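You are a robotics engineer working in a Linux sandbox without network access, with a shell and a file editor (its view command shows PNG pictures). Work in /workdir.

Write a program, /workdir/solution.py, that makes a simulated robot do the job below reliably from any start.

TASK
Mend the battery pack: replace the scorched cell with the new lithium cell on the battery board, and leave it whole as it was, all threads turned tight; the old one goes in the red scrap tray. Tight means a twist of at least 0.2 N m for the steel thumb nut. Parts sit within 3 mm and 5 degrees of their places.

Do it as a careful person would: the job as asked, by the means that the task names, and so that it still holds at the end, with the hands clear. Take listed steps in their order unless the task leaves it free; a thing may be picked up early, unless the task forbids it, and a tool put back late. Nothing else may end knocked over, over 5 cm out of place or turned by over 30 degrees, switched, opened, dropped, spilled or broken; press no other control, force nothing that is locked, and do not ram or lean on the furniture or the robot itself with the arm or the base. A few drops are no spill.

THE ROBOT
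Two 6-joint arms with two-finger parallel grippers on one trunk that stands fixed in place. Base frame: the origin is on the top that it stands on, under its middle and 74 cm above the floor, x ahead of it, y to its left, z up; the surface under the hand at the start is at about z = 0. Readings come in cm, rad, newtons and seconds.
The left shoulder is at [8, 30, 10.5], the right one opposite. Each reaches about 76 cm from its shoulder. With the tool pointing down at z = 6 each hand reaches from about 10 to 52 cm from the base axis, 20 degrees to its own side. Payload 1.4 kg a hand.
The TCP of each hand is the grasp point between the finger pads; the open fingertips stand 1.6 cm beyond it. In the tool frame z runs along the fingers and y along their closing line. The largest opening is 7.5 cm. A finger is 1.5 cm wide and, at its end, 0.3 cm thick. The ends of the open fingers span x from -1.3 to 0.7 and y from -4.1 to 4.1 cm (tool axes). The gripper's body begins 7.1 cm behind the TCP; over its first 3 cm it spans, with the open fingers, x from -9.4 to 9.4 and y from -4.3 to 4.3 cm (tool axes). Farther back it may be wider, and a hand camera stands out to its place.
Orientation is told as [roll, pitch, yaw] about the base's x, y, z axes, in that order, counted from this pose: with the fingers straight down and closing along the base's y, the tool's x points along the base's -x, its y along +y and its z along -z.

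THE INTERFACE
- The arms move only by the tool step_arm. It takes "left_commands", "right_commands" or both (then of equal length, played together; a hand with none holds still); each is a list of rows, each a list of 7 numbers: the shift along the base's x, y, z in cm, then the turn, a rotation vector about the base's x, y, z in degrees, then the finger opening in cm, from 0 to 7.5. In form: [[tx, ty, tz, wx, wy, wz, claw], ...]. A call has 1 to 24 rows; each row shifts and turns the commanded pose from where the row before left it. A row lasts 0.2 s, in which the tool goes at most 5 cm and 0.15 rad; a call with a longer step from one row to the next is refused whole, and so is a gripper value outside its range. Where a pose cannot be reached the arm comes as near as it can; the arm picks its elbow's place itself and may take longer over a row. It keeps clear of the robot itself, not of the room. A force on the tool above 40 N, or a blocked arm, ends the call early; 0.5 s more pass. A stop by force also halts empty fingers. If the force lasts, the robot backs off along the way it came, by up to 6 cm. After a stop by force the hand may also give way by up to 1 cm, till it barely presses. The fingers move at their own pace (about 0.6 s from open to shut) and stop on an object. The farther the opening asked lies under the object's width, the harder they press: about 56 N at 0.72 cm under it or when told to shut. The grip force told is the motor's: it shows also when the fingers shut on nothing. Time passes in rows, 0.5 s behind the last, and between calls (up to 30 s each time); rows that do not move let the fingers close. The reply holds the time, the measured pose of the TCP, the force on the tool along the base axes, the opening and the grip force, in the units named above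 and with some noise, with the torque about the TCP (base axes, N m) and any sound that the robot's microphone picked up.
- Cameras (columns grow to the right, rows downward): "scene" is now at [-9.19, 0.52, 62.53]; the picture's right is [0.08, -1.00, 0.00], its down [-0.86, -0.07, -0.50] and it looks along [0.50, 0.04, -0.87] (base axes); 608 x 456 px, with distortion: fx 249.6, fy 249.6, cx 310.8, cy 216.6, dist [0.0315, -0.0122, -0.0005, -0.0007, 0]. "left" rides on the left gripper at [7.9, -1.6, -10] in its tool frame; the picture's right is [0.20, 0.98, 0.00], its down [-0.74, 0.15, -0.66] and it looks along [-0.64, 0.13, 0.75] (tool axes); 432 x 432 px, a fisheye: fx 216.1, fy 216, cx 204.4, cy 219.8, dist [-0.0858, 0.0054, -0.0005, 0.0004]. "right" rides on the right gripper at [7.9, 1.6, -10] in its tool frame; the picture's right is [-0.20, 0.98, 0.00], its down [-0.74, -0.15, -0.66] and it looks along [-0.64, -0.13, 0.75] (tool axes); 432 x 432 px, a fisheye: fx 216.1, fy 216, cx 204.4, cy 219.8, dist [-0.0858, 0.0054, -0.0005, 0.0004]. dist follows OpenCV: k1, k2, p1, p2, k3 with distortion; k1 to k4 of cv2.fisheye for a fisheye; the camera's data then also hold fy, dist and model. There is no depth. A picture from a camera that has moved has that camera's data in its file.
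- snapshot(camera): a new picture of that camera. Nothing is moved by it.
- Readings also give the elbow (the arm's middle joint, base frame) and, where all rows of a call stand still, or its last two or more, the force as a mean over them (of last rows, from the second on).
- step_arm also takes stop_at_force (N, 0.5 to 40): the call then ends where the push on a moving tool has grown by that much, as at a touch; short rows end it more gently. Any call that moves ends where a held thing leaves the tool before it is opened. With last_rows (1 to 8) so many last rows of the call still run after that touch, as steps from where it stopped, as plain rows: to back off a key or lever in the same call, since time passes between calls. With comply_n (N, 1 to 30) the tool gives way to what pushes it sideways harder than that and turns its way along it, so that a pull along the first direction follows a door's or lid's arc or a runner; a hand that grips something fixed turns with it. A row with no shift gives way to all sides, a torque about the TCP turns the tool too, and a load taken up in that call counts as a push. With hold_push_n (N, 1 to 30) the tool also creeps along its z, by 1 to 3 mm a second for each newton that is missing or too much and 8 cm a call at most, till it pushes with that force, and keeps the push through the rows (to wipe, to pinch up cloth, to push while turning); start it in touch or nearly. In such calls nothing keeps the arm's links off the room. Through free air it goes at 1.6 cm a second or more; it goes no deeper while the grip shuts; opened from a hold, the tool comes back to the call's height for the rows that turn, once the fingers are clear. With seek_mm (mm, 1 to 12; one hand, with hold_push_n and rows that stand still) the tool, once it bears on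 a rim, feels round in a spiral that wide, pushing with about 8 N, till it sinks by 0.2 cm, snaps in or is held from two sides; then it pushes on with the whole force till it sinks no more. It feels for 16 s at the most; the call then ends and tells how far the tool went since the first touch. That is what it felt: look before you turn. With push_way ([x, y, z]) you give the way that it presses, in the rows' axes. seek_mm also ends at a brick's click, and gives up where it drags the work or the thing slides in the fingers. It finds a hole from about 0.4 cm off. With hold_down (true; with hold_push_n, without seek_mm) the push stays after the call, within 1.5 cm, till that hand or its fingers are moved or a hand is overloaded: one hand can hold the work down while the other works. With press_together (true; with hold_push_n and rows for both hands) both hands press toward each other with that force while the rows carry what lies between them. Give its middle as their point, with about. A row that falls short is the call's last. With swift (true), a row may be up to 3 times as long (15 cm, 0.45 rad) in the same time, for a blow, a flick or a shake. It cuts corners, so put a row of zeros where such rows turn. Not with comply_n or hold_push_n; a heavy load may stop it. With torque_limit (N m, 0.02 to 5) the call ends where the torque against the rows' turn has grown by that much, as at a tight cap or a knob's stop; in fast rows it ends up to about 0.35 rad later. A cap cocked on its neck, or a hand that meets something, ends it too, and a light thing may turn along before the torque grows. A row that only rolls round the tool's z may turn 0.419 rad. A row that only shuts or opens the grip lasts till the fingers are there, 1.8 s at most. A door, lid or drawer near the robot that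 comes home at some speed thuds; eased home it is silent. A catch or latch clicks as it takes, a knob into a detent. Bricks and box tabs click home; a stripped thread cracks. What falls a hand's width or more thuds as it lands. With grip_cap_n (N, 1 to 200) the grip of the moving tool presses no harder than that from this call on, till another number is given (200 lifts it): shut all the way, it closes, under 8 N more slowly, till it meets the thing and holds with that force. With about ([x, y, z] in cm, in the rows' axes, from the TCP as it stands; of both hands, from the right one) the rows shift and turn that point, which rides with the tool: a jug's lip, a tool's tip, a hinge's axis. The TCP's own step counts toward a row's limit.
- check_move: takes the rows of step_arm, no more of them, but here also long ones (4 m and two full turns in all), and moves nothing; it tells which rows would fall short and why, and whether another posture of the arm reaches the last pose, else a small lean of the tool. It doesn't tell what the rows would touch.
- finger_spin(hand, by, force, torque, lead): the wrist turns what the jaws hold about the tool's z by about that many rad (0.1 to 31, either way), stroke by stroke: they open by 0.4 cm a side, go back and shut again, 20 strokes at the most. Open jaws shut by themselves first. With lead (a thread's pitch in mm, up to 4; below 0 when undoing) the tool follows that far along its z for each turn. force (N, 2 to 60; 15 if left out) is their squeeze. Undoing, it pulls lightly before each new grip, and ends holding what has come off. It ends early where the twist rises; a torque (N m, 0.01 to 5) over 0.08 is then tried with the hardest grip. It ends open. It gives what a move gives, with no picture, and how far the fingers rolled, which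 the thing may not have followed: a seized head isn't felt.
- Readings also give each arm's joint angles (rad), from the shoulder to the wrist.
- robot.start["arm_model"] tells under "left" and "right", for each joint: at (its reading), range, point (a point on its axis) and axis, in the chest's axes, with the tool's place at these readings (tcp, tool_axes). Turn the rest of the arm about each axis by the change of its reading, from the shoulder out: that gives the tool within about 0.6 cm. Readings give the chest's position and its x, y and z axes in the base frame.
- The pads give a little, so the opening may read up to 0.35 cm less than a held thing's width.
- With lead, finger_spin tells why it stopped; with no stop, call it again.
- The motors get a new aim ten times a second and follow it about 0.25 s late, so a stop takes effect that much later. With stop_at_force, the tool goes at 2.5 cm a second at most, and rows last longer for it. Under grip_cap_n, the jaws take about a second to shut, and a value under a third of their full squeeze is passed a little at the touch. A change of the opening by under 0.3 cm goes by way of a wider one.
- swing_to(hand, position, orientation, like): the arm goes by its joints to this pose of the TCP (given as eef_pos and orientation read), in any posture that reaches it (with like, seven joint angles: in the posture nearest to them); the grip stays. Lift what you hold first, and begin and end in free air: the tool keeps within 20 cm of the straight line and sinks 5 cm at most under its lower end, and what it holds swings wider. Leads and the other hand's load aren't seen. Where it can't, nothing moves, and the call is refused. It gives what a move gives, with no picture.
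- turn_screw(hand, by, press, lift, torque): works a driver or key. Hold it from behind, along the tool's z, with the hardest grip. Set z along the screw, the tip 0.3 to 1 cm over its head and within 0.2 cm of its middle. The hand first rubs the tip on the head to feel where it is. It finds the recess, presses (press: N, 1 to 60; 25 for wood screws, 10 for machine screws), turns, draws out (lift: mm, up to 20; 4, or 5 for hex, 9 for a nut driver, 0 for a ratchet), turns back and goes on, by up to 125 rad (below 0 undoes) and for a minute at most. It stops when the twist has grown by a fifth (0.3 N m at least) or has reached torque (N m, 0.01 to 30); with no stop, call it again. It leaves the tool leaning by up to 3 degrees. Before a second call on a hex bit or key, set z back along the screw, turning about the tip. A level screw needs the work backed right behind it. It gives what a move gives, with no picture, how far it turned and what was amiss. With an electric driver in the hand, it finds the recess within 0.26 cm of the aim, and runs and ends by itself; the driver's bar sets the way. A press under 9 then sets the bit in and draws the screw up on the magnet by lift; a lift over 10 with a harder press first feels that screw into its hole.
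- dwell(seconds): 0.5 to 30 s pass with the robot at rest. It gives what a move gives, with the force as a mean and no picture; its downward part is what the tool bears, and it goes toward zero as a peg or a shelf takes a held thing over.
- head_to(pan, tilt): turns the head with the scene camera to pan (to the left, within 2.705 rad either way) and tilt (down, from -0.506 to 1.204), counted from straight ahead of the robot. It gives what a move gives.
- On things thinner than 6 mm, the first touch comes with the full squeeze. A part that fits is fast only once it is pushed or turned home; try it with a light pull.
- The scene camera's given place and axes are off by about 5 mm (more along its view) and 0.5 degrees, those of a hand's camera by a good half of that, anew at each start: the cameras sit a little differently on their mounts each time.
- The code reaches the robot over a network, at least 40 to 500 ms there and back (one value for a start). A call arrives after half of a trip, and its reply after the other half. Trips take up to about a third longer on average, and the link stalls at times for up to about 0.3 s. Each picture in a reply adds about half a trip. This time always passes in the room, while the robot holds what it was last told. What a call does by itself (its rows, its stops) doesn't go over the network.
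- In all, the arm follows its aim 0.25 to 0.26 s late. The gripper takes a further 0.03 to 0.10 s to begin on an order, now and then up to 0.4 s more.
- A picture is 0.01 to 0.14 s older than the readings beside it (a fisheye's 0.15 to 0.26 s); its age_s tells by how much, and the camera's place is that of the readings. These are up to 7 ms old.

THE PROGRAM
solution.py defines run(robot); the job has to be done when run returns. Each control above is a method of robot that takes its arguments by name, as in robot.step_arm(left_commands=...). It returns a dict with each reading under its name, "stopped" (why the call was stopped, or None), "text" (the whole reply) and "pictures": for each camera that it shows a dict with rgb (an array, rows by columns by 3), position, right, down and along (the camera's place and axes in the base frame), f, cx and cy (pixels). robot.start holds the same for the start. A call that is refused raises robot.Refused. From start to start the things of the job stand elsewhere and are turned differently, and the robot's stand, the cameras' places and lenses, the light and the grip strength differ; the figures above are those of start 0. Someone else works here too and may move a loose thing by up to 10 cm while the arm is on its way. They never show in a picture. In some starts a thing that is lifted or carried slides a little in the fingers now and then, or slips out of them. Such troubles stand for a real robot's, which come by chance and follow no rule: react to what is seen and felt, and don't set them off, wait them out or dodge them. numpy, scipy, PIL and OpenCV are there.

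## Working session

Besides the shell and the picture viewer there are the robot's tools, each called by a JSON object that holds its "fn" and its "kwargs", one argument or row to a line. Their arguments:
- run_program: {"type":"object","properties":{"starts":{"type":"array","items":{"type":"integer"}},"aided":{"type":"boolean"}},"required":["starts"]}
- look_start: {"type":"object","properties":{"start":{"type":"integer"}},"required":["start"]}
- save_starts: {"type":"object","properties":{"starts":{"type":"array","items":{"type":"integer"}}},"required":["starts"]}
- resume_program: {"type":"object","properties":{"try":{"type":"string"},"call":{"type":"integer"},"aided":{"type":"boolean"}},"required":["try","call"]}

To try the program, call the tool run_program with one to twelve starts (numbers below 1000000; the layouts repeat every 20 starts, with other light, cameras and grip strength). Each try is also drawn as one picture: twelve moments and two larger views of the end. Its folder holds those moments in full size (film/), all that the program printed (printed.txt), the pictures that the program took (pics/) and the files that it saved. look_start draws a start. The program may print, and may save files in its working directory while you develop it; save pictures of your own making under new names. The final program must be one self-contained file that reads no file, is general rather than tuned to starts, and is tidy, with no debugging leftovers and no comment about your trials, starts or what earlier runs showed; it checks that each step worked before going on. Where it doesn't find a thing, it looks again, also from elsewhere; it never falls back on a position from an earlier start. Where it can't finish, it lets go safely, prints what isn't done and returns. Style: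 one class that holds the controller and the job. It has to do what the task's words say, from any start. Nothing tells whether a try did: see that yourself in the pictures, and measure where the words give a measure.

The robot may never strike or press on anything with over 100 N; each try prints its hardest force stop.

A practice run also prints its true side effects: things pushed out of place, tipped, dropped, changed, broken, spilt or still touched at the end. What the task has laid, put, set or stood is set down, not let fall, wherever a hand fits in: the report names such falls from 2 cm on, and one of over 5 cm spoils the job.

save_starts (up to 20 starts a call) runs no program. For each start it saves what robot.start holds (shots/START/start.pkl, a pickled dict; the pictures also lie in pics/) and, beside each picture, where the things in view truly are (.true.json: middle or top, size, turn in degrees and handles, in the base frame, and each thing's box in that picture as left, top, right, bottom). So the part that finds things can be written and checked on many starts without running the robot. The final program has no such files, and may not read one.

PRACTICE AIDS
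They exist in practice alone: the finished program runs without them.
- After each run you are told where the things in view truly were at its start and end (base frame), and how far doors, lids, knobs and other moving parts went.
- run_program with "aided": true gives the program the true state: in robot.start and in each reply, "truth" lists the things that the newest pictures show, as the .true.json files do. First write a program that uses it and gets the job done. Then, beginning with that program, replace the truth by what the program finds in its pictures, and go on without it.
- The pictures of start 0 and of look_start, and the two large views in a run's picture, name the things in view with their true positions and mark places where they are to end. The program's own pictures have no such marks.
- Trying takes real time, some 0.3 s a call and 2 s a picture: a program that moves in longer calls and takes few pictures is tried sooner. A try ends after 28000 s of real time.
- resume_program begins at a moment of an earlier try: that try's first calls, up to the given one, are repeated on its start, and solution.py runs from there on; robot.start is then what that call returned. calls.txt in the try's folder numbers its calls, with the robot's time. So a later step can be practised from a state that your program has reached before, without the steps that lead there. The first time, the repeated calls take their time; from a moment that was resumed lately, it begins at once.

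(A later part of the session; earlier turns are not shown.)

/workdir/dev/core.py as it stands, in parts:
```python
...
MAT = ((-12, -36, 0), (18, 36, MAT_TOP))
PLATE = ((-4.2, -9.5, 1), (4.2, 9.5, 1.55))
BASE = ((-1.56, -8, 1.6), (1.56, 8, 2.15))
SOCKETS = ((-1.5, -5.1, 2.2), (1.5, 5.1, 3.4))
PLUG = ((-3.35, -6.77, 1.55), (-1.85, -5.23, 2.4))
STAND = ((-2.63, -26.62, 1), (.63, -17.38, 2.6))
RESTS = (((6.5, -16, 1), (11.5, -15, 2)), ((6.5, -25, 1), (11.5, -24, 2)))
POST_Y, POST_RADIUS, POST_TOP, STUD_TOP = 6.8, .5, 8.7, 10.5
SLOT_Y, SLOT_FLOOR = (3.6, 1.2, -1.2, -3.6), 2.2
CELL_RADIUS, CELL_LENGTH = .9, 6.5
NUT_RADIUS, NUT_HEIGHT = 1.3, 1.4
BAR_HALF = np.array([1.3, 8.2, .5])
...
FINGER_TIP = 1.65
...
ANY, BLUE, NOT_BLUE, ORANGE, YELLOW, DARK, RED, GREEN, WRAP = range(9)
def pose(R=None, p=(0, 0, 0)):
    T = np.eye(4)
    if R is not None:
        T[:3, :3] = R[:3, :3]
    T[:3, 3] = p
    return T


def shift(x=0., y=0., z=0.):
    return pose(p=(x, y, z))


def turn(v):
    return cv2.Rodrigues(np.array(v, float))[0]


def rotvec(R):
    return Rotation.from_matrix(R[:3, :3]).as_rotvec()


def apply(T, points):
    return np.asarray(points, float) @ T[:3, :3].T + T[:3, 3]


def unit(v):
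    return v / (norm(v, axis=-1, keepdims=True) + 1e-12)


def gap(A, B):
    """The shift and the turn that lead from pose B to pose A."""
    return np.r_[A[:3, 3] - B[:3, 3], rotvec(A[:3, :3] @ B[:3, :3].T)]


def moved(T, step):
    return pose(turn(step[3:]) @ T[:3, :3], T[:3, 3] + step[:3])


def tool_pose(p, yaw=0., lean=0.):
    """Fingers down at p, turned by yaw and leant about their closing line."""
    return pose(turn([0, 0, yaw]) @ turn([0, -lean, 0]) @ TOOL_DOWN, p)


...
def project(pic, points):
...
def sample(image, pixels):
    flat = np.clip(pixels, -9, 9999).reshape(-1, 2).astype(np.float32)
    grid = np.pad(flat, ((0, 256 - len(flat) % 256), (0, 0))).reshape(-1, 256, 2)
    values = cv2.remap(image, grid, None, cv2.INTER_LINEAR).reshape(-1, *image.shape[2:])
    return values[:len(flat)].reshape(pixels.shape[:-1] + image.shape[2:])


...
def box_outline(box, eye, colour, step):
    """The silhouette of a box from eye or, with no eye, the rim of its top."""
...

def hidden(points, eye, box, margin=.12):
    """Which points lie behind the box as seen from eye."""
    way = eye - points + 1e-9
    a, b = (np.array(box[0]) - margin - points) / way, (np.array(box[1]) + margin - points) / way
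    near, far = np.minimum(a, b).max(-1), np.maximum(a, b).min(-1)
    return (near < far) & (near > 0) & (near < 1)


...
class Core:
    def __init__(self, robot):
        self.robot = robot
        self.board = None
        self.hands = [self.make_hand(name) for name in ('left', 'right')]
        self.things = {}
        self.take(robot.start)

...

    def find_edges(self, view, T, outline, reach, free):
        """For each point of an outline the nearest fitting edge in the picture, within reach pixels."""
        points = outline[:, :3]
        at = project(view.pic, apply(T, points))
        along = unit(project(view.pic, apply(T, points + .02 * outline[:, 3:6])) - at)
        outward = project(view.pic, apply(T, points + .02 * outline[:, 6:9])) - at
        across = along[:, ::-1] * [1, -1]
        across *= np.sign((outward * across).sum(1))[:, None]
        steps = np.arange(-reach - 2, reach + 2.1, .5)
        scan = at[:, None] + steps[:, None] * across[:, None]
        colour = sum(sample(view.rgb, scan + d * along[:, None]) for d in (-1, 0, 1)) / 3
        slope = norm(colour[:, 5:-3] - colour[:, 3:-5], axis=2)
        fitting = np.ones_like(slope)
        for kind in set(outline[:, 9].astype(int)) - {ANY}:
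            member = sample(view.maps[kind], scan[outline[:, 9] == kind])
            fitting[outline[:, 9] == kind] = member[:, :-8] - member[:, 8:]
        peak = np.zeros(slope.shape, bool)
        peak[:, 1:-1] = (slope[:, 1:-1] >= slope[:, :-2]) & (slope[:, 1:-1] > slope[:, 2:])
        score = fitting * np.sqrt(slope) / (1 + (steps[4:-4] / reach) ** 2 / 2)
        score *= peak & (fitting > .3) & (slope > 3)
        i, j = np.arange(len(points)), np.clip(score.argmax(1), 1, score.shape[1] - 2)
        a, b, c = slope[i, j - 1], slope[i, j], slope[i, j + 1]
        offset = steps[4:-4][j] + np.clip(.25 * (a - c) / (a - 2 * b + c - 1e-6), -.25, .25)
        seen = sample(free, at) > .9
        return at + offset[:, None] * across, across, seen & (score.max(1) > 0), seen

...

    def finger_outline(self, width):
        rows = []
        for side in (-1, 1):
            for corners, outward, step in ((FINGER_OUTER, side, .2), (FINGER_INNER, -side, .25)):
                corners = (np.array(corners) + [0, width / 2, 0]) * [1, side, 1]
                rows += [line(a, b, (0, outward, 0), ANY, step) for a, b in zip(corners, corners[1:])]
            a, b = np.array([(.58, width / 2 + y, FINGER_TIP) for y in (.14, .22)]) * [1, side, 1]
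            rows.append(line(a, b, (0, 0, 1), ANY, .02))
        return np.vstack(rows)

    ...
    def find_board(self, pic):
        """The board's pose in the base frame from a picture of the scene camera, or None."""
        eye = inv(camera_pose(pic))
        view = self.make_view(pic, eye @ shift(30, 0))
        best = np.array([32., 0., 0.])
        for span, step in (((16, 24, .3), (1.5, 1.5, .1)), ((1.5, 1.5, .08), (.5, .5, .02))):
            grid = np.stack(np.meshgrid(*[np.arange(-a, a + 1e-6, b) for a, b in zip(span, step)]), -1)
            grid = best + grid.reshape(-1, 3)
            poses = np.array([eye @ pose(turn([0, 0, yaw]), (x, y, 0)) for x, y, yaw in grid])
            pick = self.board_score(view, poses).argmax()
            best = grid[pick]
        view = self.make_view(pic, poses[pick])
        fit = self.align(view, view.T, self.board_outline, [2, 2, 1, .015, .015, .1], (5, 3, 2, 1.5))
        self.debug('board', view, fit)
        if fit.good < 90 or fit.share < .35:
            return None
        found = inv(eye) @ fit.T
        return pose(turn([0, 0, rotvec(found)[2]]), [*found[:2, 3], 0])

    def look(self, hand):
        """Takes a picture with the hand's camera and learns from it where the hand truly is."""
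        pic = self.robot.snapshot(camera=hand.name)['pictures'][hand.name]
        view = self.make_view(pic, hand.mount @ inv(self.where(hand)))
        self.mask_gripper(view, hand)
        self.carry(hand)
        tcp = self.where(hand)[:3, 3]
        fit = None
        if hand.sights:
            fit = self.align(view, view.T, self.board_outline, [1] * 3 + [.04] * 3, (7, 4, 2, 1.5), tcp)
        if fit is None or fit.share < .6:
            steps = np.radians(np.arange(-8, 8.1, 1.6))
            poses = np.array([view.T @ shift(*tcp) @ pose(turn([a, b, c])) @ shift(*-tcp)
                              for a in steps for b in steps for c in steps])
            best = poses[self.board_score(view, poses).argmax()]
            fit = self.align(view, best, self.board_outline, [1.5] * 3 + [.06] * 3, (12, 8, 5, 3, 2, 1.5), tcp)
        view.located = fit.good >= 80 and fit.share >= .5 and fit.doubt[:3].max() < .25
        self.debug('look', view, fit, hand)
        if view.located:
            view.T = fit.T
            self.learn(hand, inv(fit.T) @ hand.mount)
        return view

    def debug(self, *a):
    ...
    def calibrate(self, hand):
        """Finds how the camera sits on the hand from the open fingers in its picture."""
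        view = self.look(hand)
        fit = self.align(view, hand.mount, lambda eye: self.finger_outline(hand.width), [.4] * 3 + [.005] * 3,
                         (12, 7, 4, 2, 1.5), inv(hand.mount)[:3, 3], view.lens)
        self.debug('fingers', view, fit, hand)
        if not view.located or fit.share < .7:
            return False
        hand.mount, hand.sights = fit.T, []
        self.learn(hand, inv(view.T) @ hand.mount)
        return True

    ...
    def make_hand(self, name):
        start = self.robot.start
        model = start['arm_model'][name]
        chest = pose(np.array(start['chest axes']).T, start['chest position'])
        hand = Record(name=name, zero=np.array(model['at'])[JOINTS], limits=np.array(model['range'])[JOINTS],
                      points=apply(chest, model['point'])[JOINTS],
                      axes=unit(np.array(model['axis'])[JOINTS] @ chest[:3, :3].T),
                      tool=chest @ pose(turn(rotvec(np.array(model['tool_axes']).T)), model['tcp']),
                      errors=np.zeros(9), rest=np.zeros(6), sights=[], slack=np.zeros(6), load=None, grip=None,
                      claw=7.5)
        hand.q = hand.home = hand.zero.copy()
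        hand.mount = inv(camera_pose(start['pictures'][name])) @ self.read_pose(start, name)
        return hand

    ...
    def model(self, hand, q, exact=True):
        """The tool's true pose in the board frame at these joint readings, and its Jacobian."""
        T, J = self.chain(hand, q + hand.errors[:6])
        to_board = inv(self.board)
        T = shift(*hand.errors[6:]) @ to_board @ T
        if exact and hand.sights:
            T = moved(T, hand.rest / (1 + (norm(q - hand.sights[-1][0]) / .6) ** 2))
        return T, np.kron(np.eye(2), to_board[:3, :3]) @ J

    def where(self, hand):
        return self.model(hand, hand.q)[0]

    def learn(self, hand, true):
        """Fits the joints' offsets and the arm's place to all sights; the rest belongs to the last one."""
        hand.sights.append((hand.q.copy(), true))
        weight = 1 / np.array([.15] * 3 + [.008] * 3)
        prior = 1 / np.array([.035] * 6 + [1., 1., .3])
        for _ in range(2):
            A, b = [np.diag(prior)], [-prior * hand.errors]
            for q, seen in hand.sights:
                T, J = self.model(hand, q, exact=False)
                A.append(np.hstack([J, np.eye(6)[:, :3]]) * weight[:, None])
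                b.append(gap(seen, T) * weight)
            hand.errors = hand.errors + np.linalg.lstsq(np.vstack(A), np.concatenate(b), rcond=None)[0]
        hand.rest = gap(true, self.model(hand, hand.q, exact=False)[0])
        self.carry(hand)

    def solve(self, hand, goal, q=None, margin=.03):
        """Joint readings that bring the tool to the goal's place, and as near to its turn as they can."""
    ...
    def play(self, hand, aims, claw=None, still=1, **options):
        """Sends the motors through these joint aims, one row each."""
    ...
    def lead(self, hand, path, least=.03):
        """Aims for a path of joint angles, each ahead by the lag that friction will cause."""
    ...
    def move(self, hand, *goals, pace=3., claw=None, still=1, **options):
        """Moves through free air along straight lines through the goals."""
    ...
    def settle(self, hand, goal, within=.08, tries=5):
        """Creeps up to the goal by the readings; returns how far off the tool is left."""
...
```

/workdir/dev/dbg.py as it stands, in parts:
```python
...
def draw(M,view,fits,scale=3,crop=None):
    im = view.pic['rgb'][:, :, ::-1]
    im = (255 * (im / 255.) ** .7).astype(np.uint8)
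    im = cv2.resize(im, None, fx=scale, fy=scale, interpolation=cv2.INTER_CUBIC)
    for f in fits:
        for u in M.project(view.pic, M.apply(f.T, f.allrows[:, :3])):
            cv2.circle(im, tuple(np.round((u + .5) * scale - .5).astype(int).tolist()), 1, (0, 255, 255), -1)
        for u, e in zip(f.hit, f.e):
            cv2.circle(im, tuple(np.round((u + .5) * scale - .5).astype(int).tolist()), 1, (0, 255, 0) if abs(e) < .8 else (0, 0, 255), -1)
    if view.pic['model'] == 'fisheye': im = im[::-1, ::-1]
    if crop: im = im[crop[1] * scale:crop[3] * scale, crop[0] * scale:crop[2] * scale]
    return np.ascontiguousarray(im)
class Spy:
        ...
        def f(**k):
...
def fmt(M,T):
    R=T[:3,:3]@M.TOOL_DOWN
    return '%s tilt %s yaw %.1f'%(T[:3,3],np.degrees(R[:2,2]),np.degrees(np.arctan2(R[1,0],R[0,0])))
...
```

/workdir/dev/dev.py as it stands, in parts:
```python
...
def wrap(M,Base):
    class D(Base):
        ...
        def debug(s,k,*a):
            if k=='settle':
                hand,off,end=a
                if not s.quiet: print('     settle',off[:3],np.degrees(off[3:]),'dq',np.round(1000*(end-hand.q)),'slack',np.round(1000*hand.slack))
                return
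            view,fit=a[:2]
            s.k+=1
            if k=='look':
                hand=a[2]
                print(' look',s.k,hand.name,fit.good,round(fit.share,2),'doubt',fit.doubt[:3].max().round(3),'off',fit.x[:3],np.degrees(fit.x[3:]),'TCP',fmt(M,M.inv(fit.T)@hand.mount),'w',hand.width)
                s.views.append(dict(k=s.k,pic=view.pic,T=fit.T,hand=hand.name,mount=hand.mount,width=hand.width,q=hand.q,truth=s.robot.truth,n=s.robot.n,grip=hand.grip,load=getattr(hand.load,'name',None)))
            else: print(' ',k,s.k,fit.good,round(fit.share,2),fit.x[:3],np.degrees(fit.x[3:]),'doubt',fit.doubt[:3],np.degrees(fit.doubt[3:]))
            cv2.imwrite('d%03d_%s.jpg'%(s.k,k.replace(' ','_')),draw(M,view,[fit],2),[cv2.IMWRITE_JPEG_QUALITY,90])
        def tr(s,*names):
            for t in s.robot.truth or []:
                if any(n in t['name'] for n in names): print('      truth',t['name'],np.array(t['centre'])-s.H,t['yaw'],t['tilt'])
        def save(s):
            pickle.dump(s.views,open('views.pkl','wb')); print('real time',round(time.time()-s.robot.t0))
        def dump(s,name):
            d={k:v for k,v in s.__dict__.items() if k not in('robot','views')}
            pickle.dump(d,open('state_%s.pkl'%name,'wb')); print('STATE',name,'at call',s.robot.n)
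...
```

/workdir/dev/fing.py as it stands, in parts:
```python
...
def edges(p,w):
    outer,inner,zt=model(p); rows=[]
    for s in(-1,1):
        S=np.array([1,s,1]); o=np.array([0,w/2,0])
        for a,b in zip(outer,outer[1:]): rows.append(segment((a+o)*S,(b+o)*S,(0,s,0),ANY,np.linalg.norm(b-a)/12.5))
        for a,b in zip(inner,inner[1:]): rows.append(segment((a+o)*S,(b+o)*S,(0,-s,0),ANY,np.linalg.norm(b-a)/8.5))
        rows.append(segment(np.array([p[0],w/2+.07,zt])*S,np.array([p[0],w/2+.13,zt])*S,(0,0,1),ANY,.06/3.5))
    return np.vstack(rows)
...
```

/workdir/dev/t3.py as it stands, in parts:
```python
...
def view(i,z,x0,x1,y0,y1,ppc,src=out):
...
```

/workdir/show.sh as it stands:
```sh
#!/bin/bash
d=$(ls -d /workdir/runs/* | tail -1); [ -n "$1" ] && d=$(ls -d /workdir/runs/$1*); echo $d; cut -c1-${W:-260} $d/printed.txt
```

View /workdir/v/m.png

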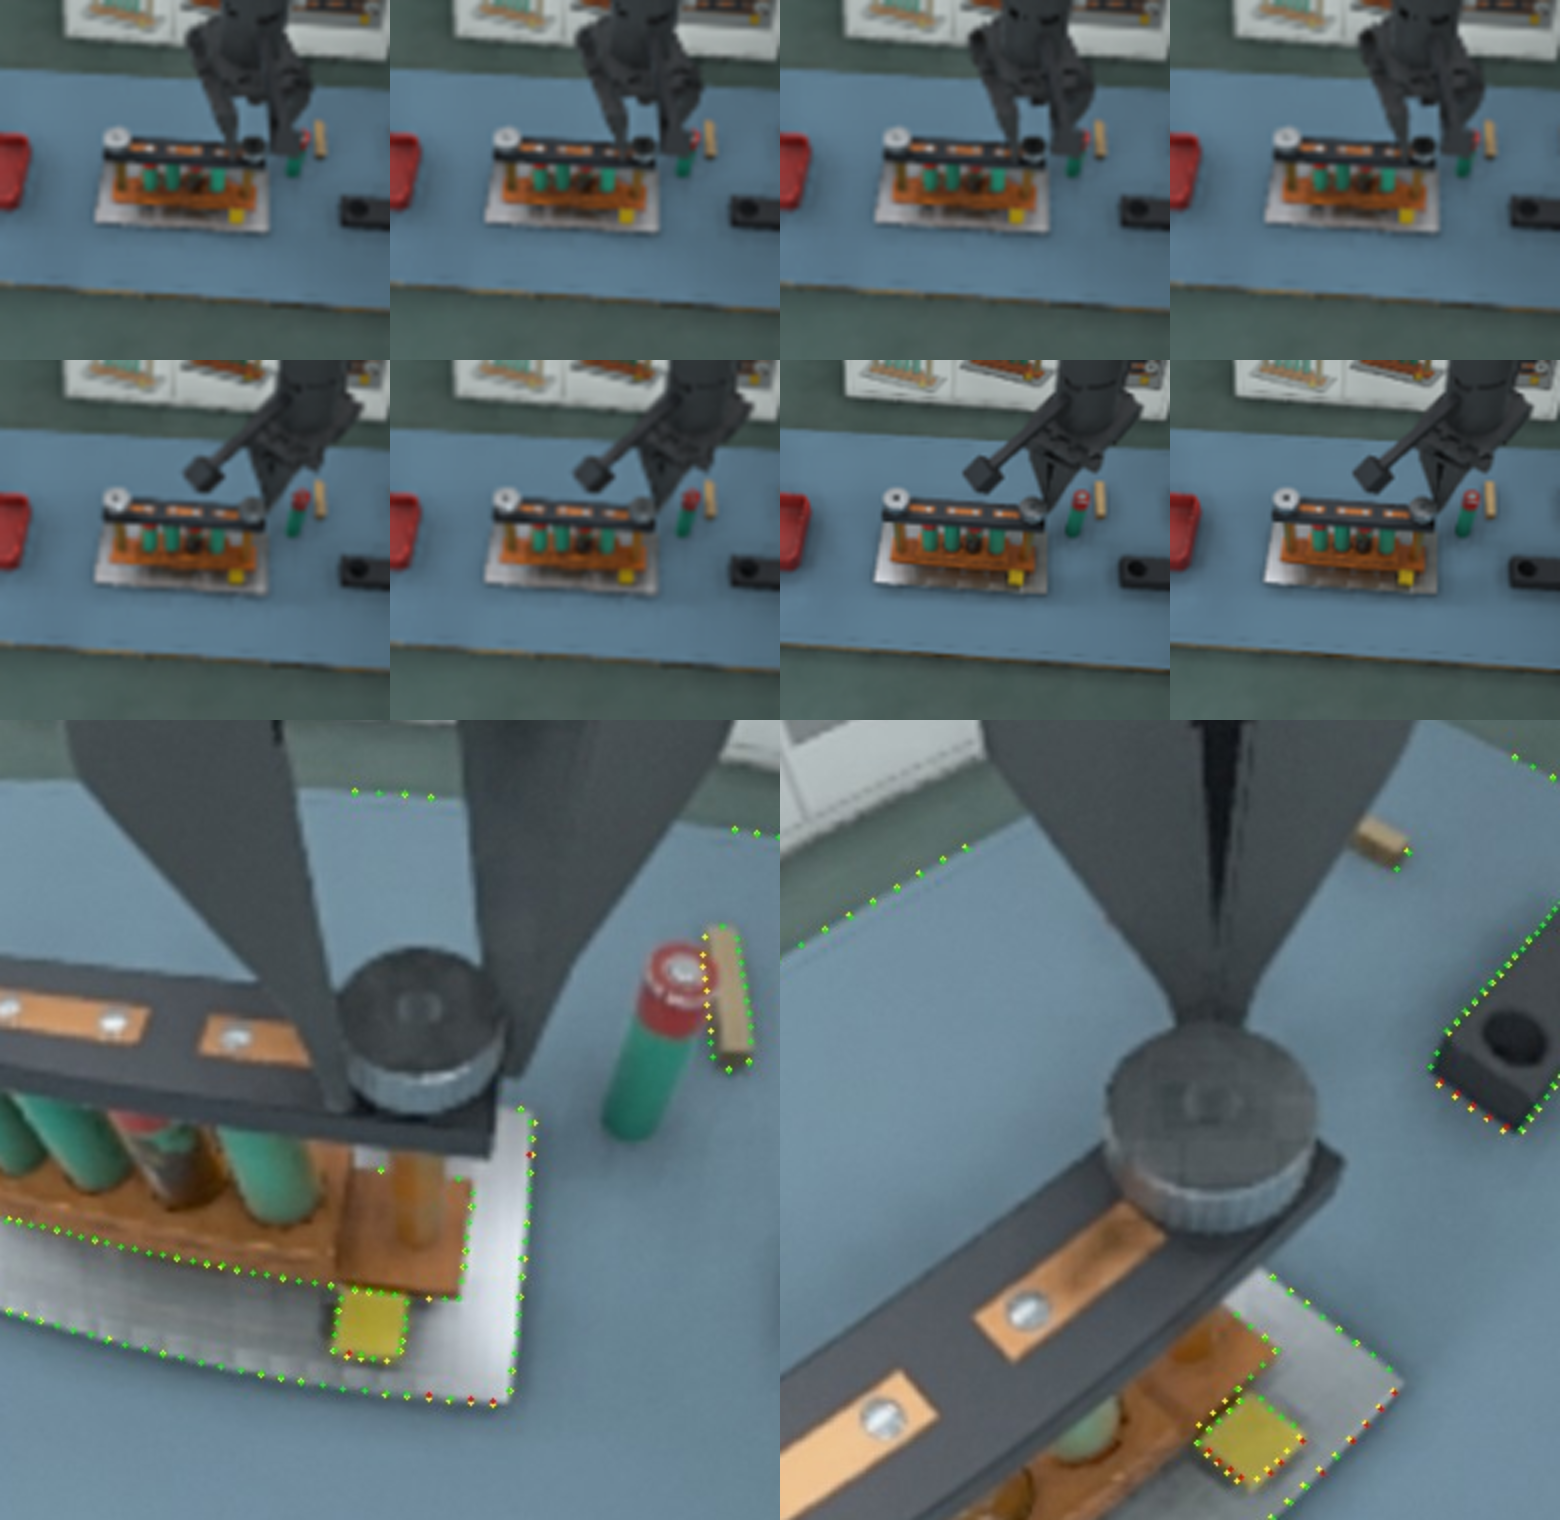

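```bash
cd /workdir; python3 - <<'EOF'
s=open('dev/core.py').read()
a=s.index('    def find_edges('); b=s.index('    def finger_outline(')
s=s[:a]+'''    def find_edges(self, view, outline, reach, free):
        """For each point of an outline (camera frame) the nearest fitting edge, within reach pixels."""
        points = outline[:, :3]
        at = project(view.pic, points)
        along = unit(project(view.pic, points + .02 * outline[:, 3:6]) - at)
        outward = project(view.pic, points + .02 * outline[:, 6:9]) - at
        across = along[:, ::-1] * [1, -1]
        across *= np.sign((outward * across).sum(1))[:, None]
        steps = np.arange(-reach - 2, reach + 2.1, .5)
        scan = at[:, None] + steps[:, None] * across[:, None]
        colour = sum(sample(view.rgb, scan + d * along[:, None]) for d in (-1, 0, 1)) / 3
        slope = norm(colour[:, 5:-3] - colour[:, 3:-5], axis=2)
        fitting = np.ones_like(slope)
        for kind in set(outline[:, 9].astype(int)) - {ANY}:
            member = sample(view.maps[kind], scan[outline[:, 9] == kind])
            fitting[outline[:, 9] == kind] = member[:, :-8] - member[:, 8:]
        peak = np.zeros(slope.shape, bool)
        peak[:, 1:-1] = (slope[:, 1:-1] >= slope[:, :-2]) & (slope[:, 1:-1] > slope[:, 2:])
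        score = fitting * np.sqrt(slope) / (1 + (steps[4:-4] / reach) ** 2 / 2)
        score *= peak & (fitting > .3) & (slope > 3)
        i, j = np.arange(len(points)), np.clip(score.argmax(1), 1, score.shape[1] - 2)
        a, b, c = slope[i, j - 1], slope[i, j], slope[i, j + 1]
        offset = steps[4:-4][j] + np.clip(.25 * (a - c) / (a - 2 * b + c - 1e-6), -.25, .25)
        seen = sample(free, at) > .9
        return at + offset[:, None] * across, across, seen & (score.max(1) > 0), seen

    def align(self, view, place, outlines, spread, reaches, free=None):
        """Fits unknowns x, each within about its spread, so that outlines lie on the picture's edges.

        place(x) gives a pose (body to camera) for each body, outlines one function of the eye for each."""
        spread = np.array(spread, float)
        loose, x = np.flatnonzero(spread), np.zeros(len(spread))

        def miss(x):
            points = np.vstack([apply(T, part[:, :3]) for T, part in zip(place(x), parts)])
            return ((project(view.pic, points[found]) - hit[found]) * across[found]).sum(1)

        for reach in reaches:
            parts = [outline(inv(T)[:3, 3]) for T, outline in zip(place(x), outlines)]
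            rows = np.vstack([carried(T, part) for T, part in zip(place(x), parts)])
            hit, across, found, seen = self.find_edges(view, rows, reach, view.free if free is None else free)
            for scale in (reach / 2, reach / 3, reach / 5, reach / 5):
                e = miss(x)
                J = np.stack([(miss(x + 1e-4 * np.eye(len(x))[k]) - e) / 1e-4 for k in loose], 1)
                weight = 1 / (1 + (e / scale) ** 2) / (2 * scale) ** 2
                H = J.T @ (J * weight[:, None]) + np.diag(spread[loose] ** -2)
                x[loose] -= np.linalg.solve(H, J.T @ (weight * e) + x[loose] / spread[loose] ** 2)
        e, doubt, good = miss(x), np.zeros(len(x)), found.copy()
        doubt[loose], good[found] = np.sqrt(np.diag(inv(H))), abs(e) < .8
        cuts = np.cumsum([len(part) for part in parts])[:-1]
        return Record(T=place(x)[0], poses=place(x), x=x, doubt=doubt, good=good.sum(),
                      share=good.sum() / max(1, seen.sum()),
                      each=[(g.sum(), s.sum()) for g, s in zip(np.split(good, cuts), np.split(seen, cuts))],
                      e=e, hit=hit[found], allrows=rows[seen])

    def unhidden(self, T, rows, eye, but=None):
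        """The points of an outline at pose T that no known thing hides."""
        points, eye = apply(T, rows[:, :3]), apply(T, eye)
        solids = [(self.pack, box) for box in PACK_SOLIDS]
        solids += [(thing.T, thing.box) for thing in self.things if thing.T is not None and thing is not but]
        keep = np.ones(len(rows), bool)
        for frame, box in solids:
            keep &= ~hidden(apply(inv(frame), points), apply(inv(frame), eye), box)
        return rows[keep]

    def board_outline(self, eye):
        rows = [box_outline(MAT, None, BLUE, 1.)] + [box_outline(box, eye, NOT_BLUE, .5) for box in (STAND, *RESTS)]
        return self.unhidden(np.eye(4), np.vstack(rows), eye)

    def pack_outline(self, eye):
        base = box_outline(BASE, eye, ORANGE, .35)
        base = base[(abs(base[:, 1]) > 5.3) | (base[:, 2] < BASE[0][2] + .01)]
        rows = np.vstack([box_outline(PLATE, None, NOT_BLUE, .4), base, box_outline(PLUG, eye, YELLOW, .3)])
        return self.unhidden(self.pack, rows, eye)

    def locate(self, view, guess, spread, reaches, pivot):
        """Fits the camera's pose over the board and the pack's place on it."""
        def place(x):
            T = guess @ nudge(x, pivot)
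            return T, T @ self.pack @ nudge([x[6], x[7], 0, 0, 0, x[8]])
        return self.align(view, place, (self.board_outline, self.pack_outline), [*spread, .25, .25, .025], reaches)

'''+s[b:]
s=s.replace('''def tool_pose(''','''def nudge(x, pivot=(0, 0, 0)):
    """A small shift x[:3] and a turn x[3:6] about the pivot."""
    R = turn(x[3:6])
    return pose(R, np.add(x[:3], pivot) - R @ pivot)


def tool_pose(''')
s=s.replace('''def hidden(''','''def carried(T, outline):
    return np.hstack([apply(T, outline[:, :3]), outline[:, 3:6] @ T[:3, :3].T, outline[:, 6:9] @ T[:3, :3].T,
                      outline[:, 9:]])


def hidden(''')
s=s.replace('''CELL_RADIUS, CELL_LENGTH''','''PACK_SOLIDS = (SOCKETS, PLUG, ((-.9, -4.5, 3), (.9, 4.5, POST_TOP)),
               *[((-.5, y - .5, 2.4), (.5, y + .5, POST_TOP)) for y in (POST_Y, -POST_Y)])
CELL_RADIUS, CELL_LENGTH''',1)
s=s.replace("self.things = {}","self.pack = np.eye(4)\n        self.things = []")
s=s.replace("fit = self.align(view, view.T, self.board_outline, [2, 2, 1, .015, .015, .1], (5, 3, 2, 1.5))","fit = self.locate(view, view.T, [2, 2, 1, .015, .015, .1], (5, 3, 2, 1.5), (0, 0, 0))")
s=s.replace("fit = self.align(view, view.T, self.board_outline, [1] * 3 + [.04] * 3, (7, 4, 2, 1.5), tcp)","fit = self.locate(view, view.T, [1] * 3 + [.04] * 3, (7, 4, 2, 1.5), tcp)")
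s=s.replace("fit = self.align(view, best, self.board_outline, [1.5] * 3 + [.06] * 3, (12, 8, 5, 3, 2, 1.5), tcp)","fit = self.locate(view, best, [1.5] * 3 + [.06] * 3, (12, 8, 5, 3, 2, 1.5), tcp)")
s=s.replace('''            view.T = fit.T
''','''            view.T = fit.T
            if fit.each[1][0] > 50:
                self.pack = inv(fit.T) @ fit.poses[1]
''')
s=s.replace('''self.align(view, hand.mount, lambda eye: self.finger_outline(hand.width), [.4] * 3 + [.005] * 3,
                         (12, 7, 4, 2, 1.5), inv(hand.mount)[:3, 3], view.lens)''','''self.align(view, lambda x: [hand.mount @ nudge(x, inv(hand.mount)[:3, 3])],
                         [lambda eye: self.finger_outline(hand.width)], [.4] * 3 + [.005] * 3,
                         (12, 7, 4, 2, 1.5), view.lens)''')
s=s.replace('''            T = moved(T, hand.rest / (1 + (norm(q - hand.sights[-1][0]) / .6) ** 2))
''','''            age = np.arange(len(hand.sights))[::-1]
            far = (((hand.sight_q - q) * [1, 1, 1, 1, 1, .4]) ** 2).sum(1)
            weight = 1 / (far + .004 * (1 + np.minimum(age, 8))) ** 2
            T = moved(T, weight @ hand.rests / (weight.sum() + 1 / .2 ** 2))
''')
s=s.replace('''        hand.rest = gap(true, self.model(hand, hand.q, exact=False)[0])
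''','''        hand.sight_q = np.array([q for q, _ in hand.sights])
        hand.rests = np.array([gap(seen, self.model(hand, q, exact=False)[0]) for q, seen in hand.sights])
''')
s=s.replace(" rest=np.zeros(6),","")
open('dev/core.py','w').write(s)
s=open('dev/dbg.py').read()
s=s.replace("M.apply(f.T, f.allrows[:, :3])","f.allrows[:, :3]")
open('dev/dbg.py','w').write(s)
s=open('dev/dev.py').read()
s=s.replace("np.degrees(fit.x[3:]),'TCP'","np.degrees(fit.x[3:6]),'pack',(M.inv(fit.T)@fit.poses[1])[:2,3],np.degrees(M.rotvec(M.inv(fit.T)@fit.poses[1])[2]).round(1),'TCP'").replace("T=fit.T,hand","T=fit.T,pack=M.inv(fit.T)@fit.poses[1],hand")
open('dev/dev.py','w').write(s)
EOF
cat > solution.py <<'EOF'
import sys; sys.path.insert(0,'/workdir/dev')
import core as M
from core import *
from dev import *
def run(robot):
    c=wrap(M,Core)(robot)
    try: go(c)
    finally: c.save()
def go(c):
    robot=c.robot; c.quiet=True
    c.H=np.r_[[t for t in robot.truth if t['name']=='cell holder'][0]['centre'][:2],0]
    c.board=c.find_board(robot.start['pictures']['scene'])
    c.things.append(Record(name='bar',T=shift(0,0,9.2),box=(-BAR_HALF,BAR_HALF)))
    h=c.hands[1]
    c.move(h,tool_pose((0,-20,14)),still=2); print(c.calibrate(h))
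    def at(yaw,z): return c.pack@shift(0,-6.8,z)@tool_pose((0,0,0),np.radians(yaw))@shift(.15,0,-FINGER_TIP)
    a,b=-45,125
    z=9.7
    def sweep(y0,y1,z0,z1,claw):
        path=[];q=h.q
        for s in np.linspace(0,1,23)[1:]:
            q=c.solve(h,at(y0+s*(y1-y0),z0+s*(z1-z0)),q); path.append(q)
        r=c.play(h,c.lead(h,path),claw)
        print('  sweep',fmt(M,c.where(h)),'want',at(y1,z1)[:3,3],h.q,h.force,h.moment,h.width,'slack',np.round(1000*h.slack))
    c.move(h,at(b,12.3),claw=4.2,still=2); c.look(h)
    sweep(b,a,12.3,12.3,4.2); c.look(h)
    g=at(a,z+.3); c.move(h,g,pace=1); c.look(h); c.settle(h,g,.12,2)
    for k in range(14):
        c.play(h,[],claw=1.9,still=3)
        sweep(a,b,z+.3,z+.3+.05,1.9); c.look(h); c.tr('nut')
        nut=[t for t in robot.truth if 'nut' in t['name'] and t['centre'][1]<c.H[1]][0]
        z=nut['centre'][2]-.7
        c.dump('s%d'%k)
        if z>10.55: break
        c.play(h,[],claw=4.2,still=1)
        sweep(b,a,z+.45,z+.3,4.2); c.settle(h,at(a,z+.3),.15,1)
        if k<3: c.look(h)
EOF
```

```text
(no output)
```

{"fn": "run_program", "kwargs": {
  "starts": [0],
  "aided": true
}}

```text
start 0: the program ran to its end; ended at 225 s after 98 calls; force stops 0; side effects: none; picture: runs/006_start0/film.png
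truly, at the start (base frame, cm): lithium cell middle [32.0, 5.6, 5.5], turned -90.0 degrees; lithium cell middle [32.0, 3.2, 5.5], turned -90.0 degrees; lithium cell middle [36.6, -10.3, 4.3], turned -96.0 degrees; lithium cell middle [32.0, -1.6, 5.5], turned -90.0 degrees; contact bar middle [32.0, 2.0, 9.2], turned -90.0 degrees; steel thumb nut middle [32.0, 8.8, 10.4], turned -90.0 degrees; steel thumb nut middle [32.0, -4.8, 10.4], turned -90.0 degrees; scorched cell middle [32.0, 0.8, 5.5], turned -90.0 degrees; scrap top [33.0, 26.0, 1.4], turned -90.0 degrees; red scrap tray middle [33.0, 26.0, 2.4], turned -90.0 degrees; cell holder middle [32.0, 2.0, 5.8], turned -90.0 degrees; battery board middle [35.0, 2.0, 1.3], turned -90.0 degrees; battery leaflet middle [65.9, -2.0, 13.3], turned -92.0 degrees
truly, at the end (base frame, cm): lithium cell middle [32.4, 5.2, 5.5], turned -86.0 degrees; lithium cell middle [32.6, 2.8, 5.5], turned -86.0 degrees; lithium cell middle [36.6, -10.3, 4.3], turned -96.0 degrees; lithium cell middle [32.9, -2.0, 5.5], turned -86.0 degrees; contact bar middle [32.7, 1.6, 9.2], turned -85.0 degrees; steel thumb nut middle [32.1, 8.4, 10.4], turned -85.0 degrees; steel thumb nut middle [33.1, -5.2, 11.0], turned 72.0 degrees; scorched cell middle [32.7, 0.4, 5.5], turned -86.0 degrees; scrap top [33.0, 26.0, 1.4], turned -90.0 degrees; cell holder middle [32.6, 1.6, 5.8], turned -86.0 degrees; red scrap tray middle [33.0, 26.0, 2.4], turned -90.0 degrees; battery board middle [35.0, 2.0, 1.3], turned -90.0 degrees; battery leaflet middle [65.9, -2.0, 13.3], turned -92.0 degrees
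20 right 238 0.94 doubt 0.04 off [ 0.04 -0.03 -0.02] [-0.13 -0.08  0.21] pack [ 0.41 -0.22] 2.0 TCP [ 0.58 -6.9  12.16] tilt [ 0.39 -1.05] yaw 125.8 w 2.51
      truth steel thumb nut [ 0.2  6.5 10.4] -88.0 0
      truth steel thumb nut [ 0.6 -7.1 11. ] -9.0 0
STATE s10 at call 76
  sweep [ 0.52 -6.97 11.47] tilt [0.77 0.37] yaw -42.1 want [ 0.53 -6.92 12.25] [0.61 0.4  1.38 1.39 1.53 1.38] [1.7 1.2 2. ] [0.   0.08 0.04] 4.19 slack [ -6. -31.   4.   2.  16.  31.]
  sweep [ 0.89 -7.03 11.99] tilt [ 0.16 -0.63] yaw 126.6 want [ 0.73 -7.14 12.3 ] [ 0.83  0.4   1.36  1.4   1.52 -1.35] [1.6 2.4 5. ] [-0.03  0.11 -0.02] 2.56 slack [ 14. -19.   9.   6.  -3. -14.]
 look 21 right 236 0.92 doubt 0.039 off [-0.04  0.03  0.  ] [0.06 0.1  0.1 ] pack [ 0.58 -0.3 ] 3.0 TCP [ 0.93 -7.06 11.99] tilt [ 0.06 -0.57] yaw 126.5 w 2.56
      truth steel thumb nut [ 0.2  6.4 10.4] -87.0 0
      truth steel thumb nut [ 0.9 -7.1 11. ] 163.0 0
STATE s11 at call 82
  sweep [ 0.69 -6.98 11.46] tilt [1.02 0.36] yaw -41.2 want [ 0.83 -6.99 12.25] [0.6  0.42 1.37 1.39 1.53 1.36] [1.2 1.9 0.5] [-0.01 -0.04  0.04] 4.13 slack [ -8. -31.   3.  -1.  18.  26.]
  sweep [ 1.12 -7.06 11.87] tilt [ 0.16 -0.5 ] yaw 127.3 want [ 1.03 -7.21 12.3 ] [ 0.83  0.4   1.36  1.4   1.52 -1.37] [0.2 1.2 2.4] [ 0.04 -0.06 -0.03] 2.59 slack [ 11. -21.   6.   9.  -5. -22.]
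 look 22 right 239 0.94 doubt 0.039 off [ 0.01 -0.01 -0.01] [-0.03 -0.08 -0.13] pack [ 0.66 -0.35] 3.7 TCP [ 1.11 -7.05 11.87] tilt [ 0.24 -0.53] yaw 127.5 w 2.59
      truth steel thumb nut [ 0.2  6.4 10.4] -86.0 0
      truth steel thumb nut [ 1.1 -7.2 11. ] -26.0 0
STATE s12 at call 88
  sweep [ 0.84 -7.08 11.47] tilt [0.88 0.23] yaw -40.5 want [ 0.99 -7.04 12.25] [0.6  0.42 1.36 1.39 1.53 1.35] [1.1 2.4 2.6] [0.04 0.05 0.02] 4.19 slack [ -7. -27.  -3.   4.  19.  28.]
  sweep [ 0.93 -6.77 11.61] tilt [ 0.77 -1.71] yaw 124.4 want [ 1.19 -7.25 12.3 ] [ 0.83  0.41  1.36  1.38  1.5  -1.32] [0.1 2.5 2.4] [-0.01 -0.09 -0.73] 2.56 slack [  9. -24.   4.  22.  17. -88.]
 look 23 right 232 0.94 doubt 0.041 off [ 0.04 -0.02  0.03] [-0.09 -0.17 -0.09] pack [ 0.63 -0.37] 4.2 TCP [ 0.89 -6.74 11.58] tilt [ 0.94 -1.8 ] yaw 124.5 w 2.56
      truth steel thumb nut [ 0.1  6.4 10.4] -85.0 0
      truth steel thumb nut [ 1.1 -7.2 11. ] 72.0 0
STATE s13 at call 94
  sweep [ 1.   -7.1  11.48] tilt [0.71 0.38] yaw -40.6 want [ 1.02 -7.05 12.25] [0.6  0.42 1.36 1.39 1.53 1.35] [1.6 1.6 0.4] [0.   0.01 0.06] 4.25 slack [ -6. -28.   0.   3.  15.  19.]
real time 440
```

```bash
cd /workdir; ./show.sh | grep -v -e 'nut \[.* 6\.[0-9] ' -e STATE| head -44
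```

```text
/workdir/runs/006_start0
  board 1 417 0.89 [ 0.41 -0.11 -0.42] [-0.24 -0.1  -0.03  4.89  0.5  -0.01] doubt [0.03 0.04 0.05] [0.13 0.12 0.1  1.96 3.06 0.27]
 look 2 right 322 0.95 doubt 0.028 off [ 0.14 -0.33 -0.23] [ 1.07 -0.76  1.37] pack [-0.    0.07] 0.0 TCP [ -0.27 -19.67  14.  ] tilt [-1.92  1.18] yaw 2.0 w 7.49
  fingers 3 96 0.98 [-0.1  -0.26  0.23] [0.24 0.03 0.01] doubt [0.03 0.06 0.05] [0.16 0.2  0.21]
True
 look 4 right 270 0.95 doubt 0.045 off [-0.18 -0.05  0.15] [0.29 0.37 0.26] pack [-0.01  0.04] 0.2 TCP [ 0.3  -6.72 14.  ] tilt [0.49 0.25] yaw 124.8 w 4.19
  sweep [ 0.05 -6.9  13.72] tilt [0.41 0.96] yaw -44.6 want [-0.1  -6.65 13.95] [0.62 0.4  1.3  1.49 1.54 1.43] [1.5 1.4 1.8] [-0.02  0.05  0.01] 4.19 slack [ -4. -32.  28. -23.   4.  20.]
 look 5 right 249 0.93 doubt 0.06 off [ 0.2  -0.04  0.03] [ 0.4  -0.38 -1.06] pack [-0.    0.06] 0.1 TCP [-0.15 -6.87 13.69] tilt [0.76 1.37] yaw -43.5 w 4.19
 look 6 right 226 0.93 doubt 0.062 off [-0.08  0.02  0.02] [0.27 0.11 0.48] pack [-0.01  0.06] 0.0 TCP [-0.14 -6.82 11.51] tilt [0.51 0.85] yaw -45.9 w 4.19
  sweep [ 0.2  -6.86 11.77] tilt [-0.43 -0.25] yaw 124.2 want [ 0.08 -6.87 11.7 ] [ 0.86  0.39  1.38  1.39  1.53 -1.28] [-0.1  1.6  3. ] [ 0.17 -0.19 -0.05] 2.55 slack [  9. -15.  16.  -4.  10. -27.]
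 look 7 right 231 0.95 doubt 0.04 off [0.08 0.04 0.03] [ 0.1  -0.33  0.45] pack [0.   0.03] 0.0 TCP [ 0.11 -6.89 11.74] tilt [-0.1  -0.15] yaw 123.7 w 2.55
      truth steel thumb nut [ 0.  -6.8 10.5] 80.0 0
  sweep [-0.65 -6.5  11.51] tilt [ 2.08 -0.77] yaw -44.0 want [-0.1  -6.66 11.75] [0.62 0.38 1.43 1.38 1.49 1.43] [1.8 2.2 1.9] [ 0.01  0.   -0.01] 4.25 slack [ -6. -26.  13. -18.  19.  33.]
 look 8 right 196 0.91 doubt 0.057 off [ 0.12 -0.06  0.02] [-0.25 -0.13  0.04] pack [-0.01  0.04] 0.0 TCP [ 0.07 -6.57 11.45] tilt [ 0.17 -0.25] yaw -46.3 w 4.26
  sweep [ 0.   -6.71 11.61] tilt [ 0.3  -0.56] yaw 123.9 want [ 0.08 -6.88 11.8 ] [ 0.86  0.39  1.39  1.38  1.52 -1.29] [-0.2  2.   2.2] [ 0.22 -0.22 -0.05] 2.53 slack [  9. -19.  14.  -1.  -3. -32.]
 look 9 right 226 0.93 doubt 0.04 off [-0.04  0.    0.03] [ 0.05  0.03 -0.19] pack [0.04 0.02] 0.1 TCP [ 0.04 -6.72 11.59] tilt [ 0.27 -0.52] yaw 124.1 w 2.53
      truth steel thumb nut [ 0.1 -6.8 10.5] -109.0 0
  sweep [-0.34 -6.63 11.47] tilt [1.33 0.07] yaw -43.8 want [-0.05 -6.68 11.75] [0.62 0.39 1.41 1.38 1.52 1.43] [0.1 2.1 2.7] [ 0.01 -0.02  0.06] 4.16 slack [ -8. -31.  21. -20.  26.  33.]
 look 10 right 227 0.92 doubt 0.058 off [ 0.13 -0.07 -0.05] [-0.14 -0.44 -0.18] pack [0.03 0.03] 0.1 TCP [ 0.12 -6.72 11.48] tilt [-0.    0.07] yaw -45.6 w 4.15
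  sweep [ 0.01 -6.68 11.55] tilt [ 0.56 -0.73] yaw 124.4 want [ 0.13 -6.89 11.8 ] [ 0.85  0.39  1.39  1.38  1.51 -1.29] [0.7 2.8 2.4] [-0.04 -0.25 -0.05] 2.59 slack [  9. -19.  12.  -0.   3. -23.]
 look 11 right 221 0.91 doubt 0.04 off [-0.01 -0.03 -0.01] [-0.04  0.06 -0.01] pack [0.06 0.01] 0.0 TCP [ 0.02 -6.65 11.56] tilt [ 0.5  -0.77] yaw 124.4 w 2.59
      truth steel thumb nut [ 0.1 -6.8 10.6] 63.0 0
  sweep [-0.24 -6.7  11.52] tilt [1.17 0.31] yaw -44.2 want [-0.04 -6.68 11.85] [0.62 0.38 1.41 1.38 1.53 1.43] [0.6 2.4 1.9] [-0.04 -0.07  0.06] 4.17 slack [ -7. -32.  21. -20.  21.  28.]
 look 12 right 228 0.92 doubt 0.058 off [ 0.03 -0.01  0.04] [ 0.09 -0.11 -0.02] pack [0.05 0.03] -0.0 TCP [ 0.21 -6.84 11.49] tilt [-0.3   0.17] yaw -45.7 w 4.17
  sweep [-0.01 -6.59 11.57] tilt [ 0.55 -1.01] yaw 124.4 want [ 0.13 -6.89 11.9 ] [ 0.85  0.39  1.39  1.38  1.51 -1.29] [0.1 1.7 2. ] [ 0.16 -0.14 -0.06] 2.52 slack [  8. -17.   6.   7.   6. -22.]
 look 13 right 226 0.93 doubt 0.04 off [ 0.01  0.   -0.  ] [-0.   -0.02  0.01] pack [ 0.09 -0.02] 0.2 TCP [-0.02 -6.59 11.57] tilt [ 0.57 -1.02] yaw 124.4 w 2.52
      truth steel thumb nut [ 0.1 -6.9 10.6] -127.0 0
  sweep [-0.19 -6.76 11.44] tilt [1.12 0.1 ] yaw -44.1 want [ 0.   -6.72 11.85] [0.62 0.38 1.42 1.37 1.52 1.43] [0.5 1.8 2. ] [ 0.01 -0.06  0.04] 4.21 slack [ -6. -28.  12. -12.  23.  28.]
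  sweep [ 0.03 -6.63 11.59] tilt [ 0.45 -0.81] yaw 124.6 want [ 0.2  -6.95 11.9 ] [ 0.86  0.39  1.39  1.38  1.51 -1.3 ] [0.2 2.2 2.3] [ 0.1  -0.14 -0.01] 2.53 slack [  6. -18.   8.   5.   2. -25.]
 look 14 right 230 0.95 doubt 0.04 off [ 0.01 -0.    0.01] [-0.03 -0.02 -0.17] pack [ 0.11 -0.05] 0.3 TCP [ 0.01 -6.63 11.58] tilt [ 0.47 -0.84] yaw 124.8 w 2.53
      truth steel thumb nut [ 0.1 -6.9 10.7] 44.0 0
  sweep [-0.02 -6.86 11.48] tilt [0.81 0.31] yaw -44.1 want [ 0.04 -6.75 11.95] [0.61 0.38 1.41 1.38 1.53 1.43] [0.8 1.4 1.9] [ 0.03 -0.03  0.04] 4.23 slack [ -5. -28.  12.  -9.  17.  28.]
  sweep [ 0.09 -6.71 12.  ] tilt [ 0.42 -1.04] yaw 125.1 want [ 0.23 -6.97 12.  ] [ 0.85  0.39  1.38  1.39  1.51 -1.31] [0.4 1.9 4.1] [ 0.09  0.07 -0.08] 2.59 slack [  8. -13.  14.  -3.   4. -16.]
 look 15 right 226 0.93 doubt 0.04 off [ 0.05 -0.05 -0.02] [-0.09  0.    0.24] pack [ 0.13 -0.06] 0.3 TCP [ 0.04 -6.66 12.02] tilt [ 0.42 -1.13] yaw 124.8 w 2.59
      truth steel thumb nut [ 0.2 -6.9 10.7] -144.0 0
  sweep [-0.09 -6.73 11.46] tilt [0.82 0.35] yaw -44.0 want [ 0.06 -6.75 11.95] [0.62 0.38 1.41 1.38 1.53 1.43] [1.3 1.9 1.5] [0.03 0.   0.02] 4.18 slack [ -9. -29.  12.  -9.  17.  24.]
  sweep [ 0.08 -6.72 11.93] tilt [ 0.44 -0.96] yaw 124.7 want [ 0.26 -6.98 12.  ] [ 0.85  0.39  1.38  1.39  1.51 -1.3 ] [-0.1  2.1  3.9] [ 0.03  0.07 -0.05] 2.54 slack [  8. -15.  14.  -2.   4. -25.]
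 look 16 right 229 0.94 doubt 0.04 off [-0.03  0.04 -0.01] [ 0.01 -0.01 -0.14] pack [ 0.14 -0.08] 0.4 TCP [ 0.11 -6.75 11.94] tilt [ 0.45 -0.94] yaw 124.8 w 2.54
      truth steel thumb nut [ 0.2 -6.9 10.8] 26.0 0
  sweep [-0.03 -6.81 11.45] tilt [0.71 0.53] yaw -43.8 want [ 0.07 -6.77 12.05] [0.62 0.39 1.41 1.38 1.53 1.42] [1.5 2.1 1.4] [0.04 0.01 0.06] 4.26 slack [ -9. -30.  10.  -6.  13.  26.]
  sweep [ 0.13 -6.8  12.01] tilt [ 0.26 -0.86] yaw 124.9 want [ 0.27 -7.   12.1 ] [ 0.85  0.39  1.38  1.39  1.52 -1.3 ] [0.7 1.  4.2] [ 0.02  0.04 -0.05] 2.5 slack [  8. -13.   9.   1.   0. -22.]
 look 17 right 233 0.94 doubt 0.04 off [-0.02  0.03 -0.01] [-0.01 -0.01 -0.04] pack [ 0.14 -0.1 ] 0.3 TCP [ 0.15 -6.84 12.02] tilt [ 0.28 -0.87] yaw 124.9 w 2.5
      truth steel thumb nut [ 0.2 -6.9 10.8] -162.0 0
  sweep [ 0.03 -6.81 11.47] tilt [0.51 0.34] yaw -44.6 want [ 0.06 -6.79 12.05] [0.62 0.38 1.42 1.37 1.53 1.44] [-0.2  2.1  1. ] [0.01 0.02 0.01] 4.22 slack [ -8. -26.   4.  -0.  13.  15.]
```

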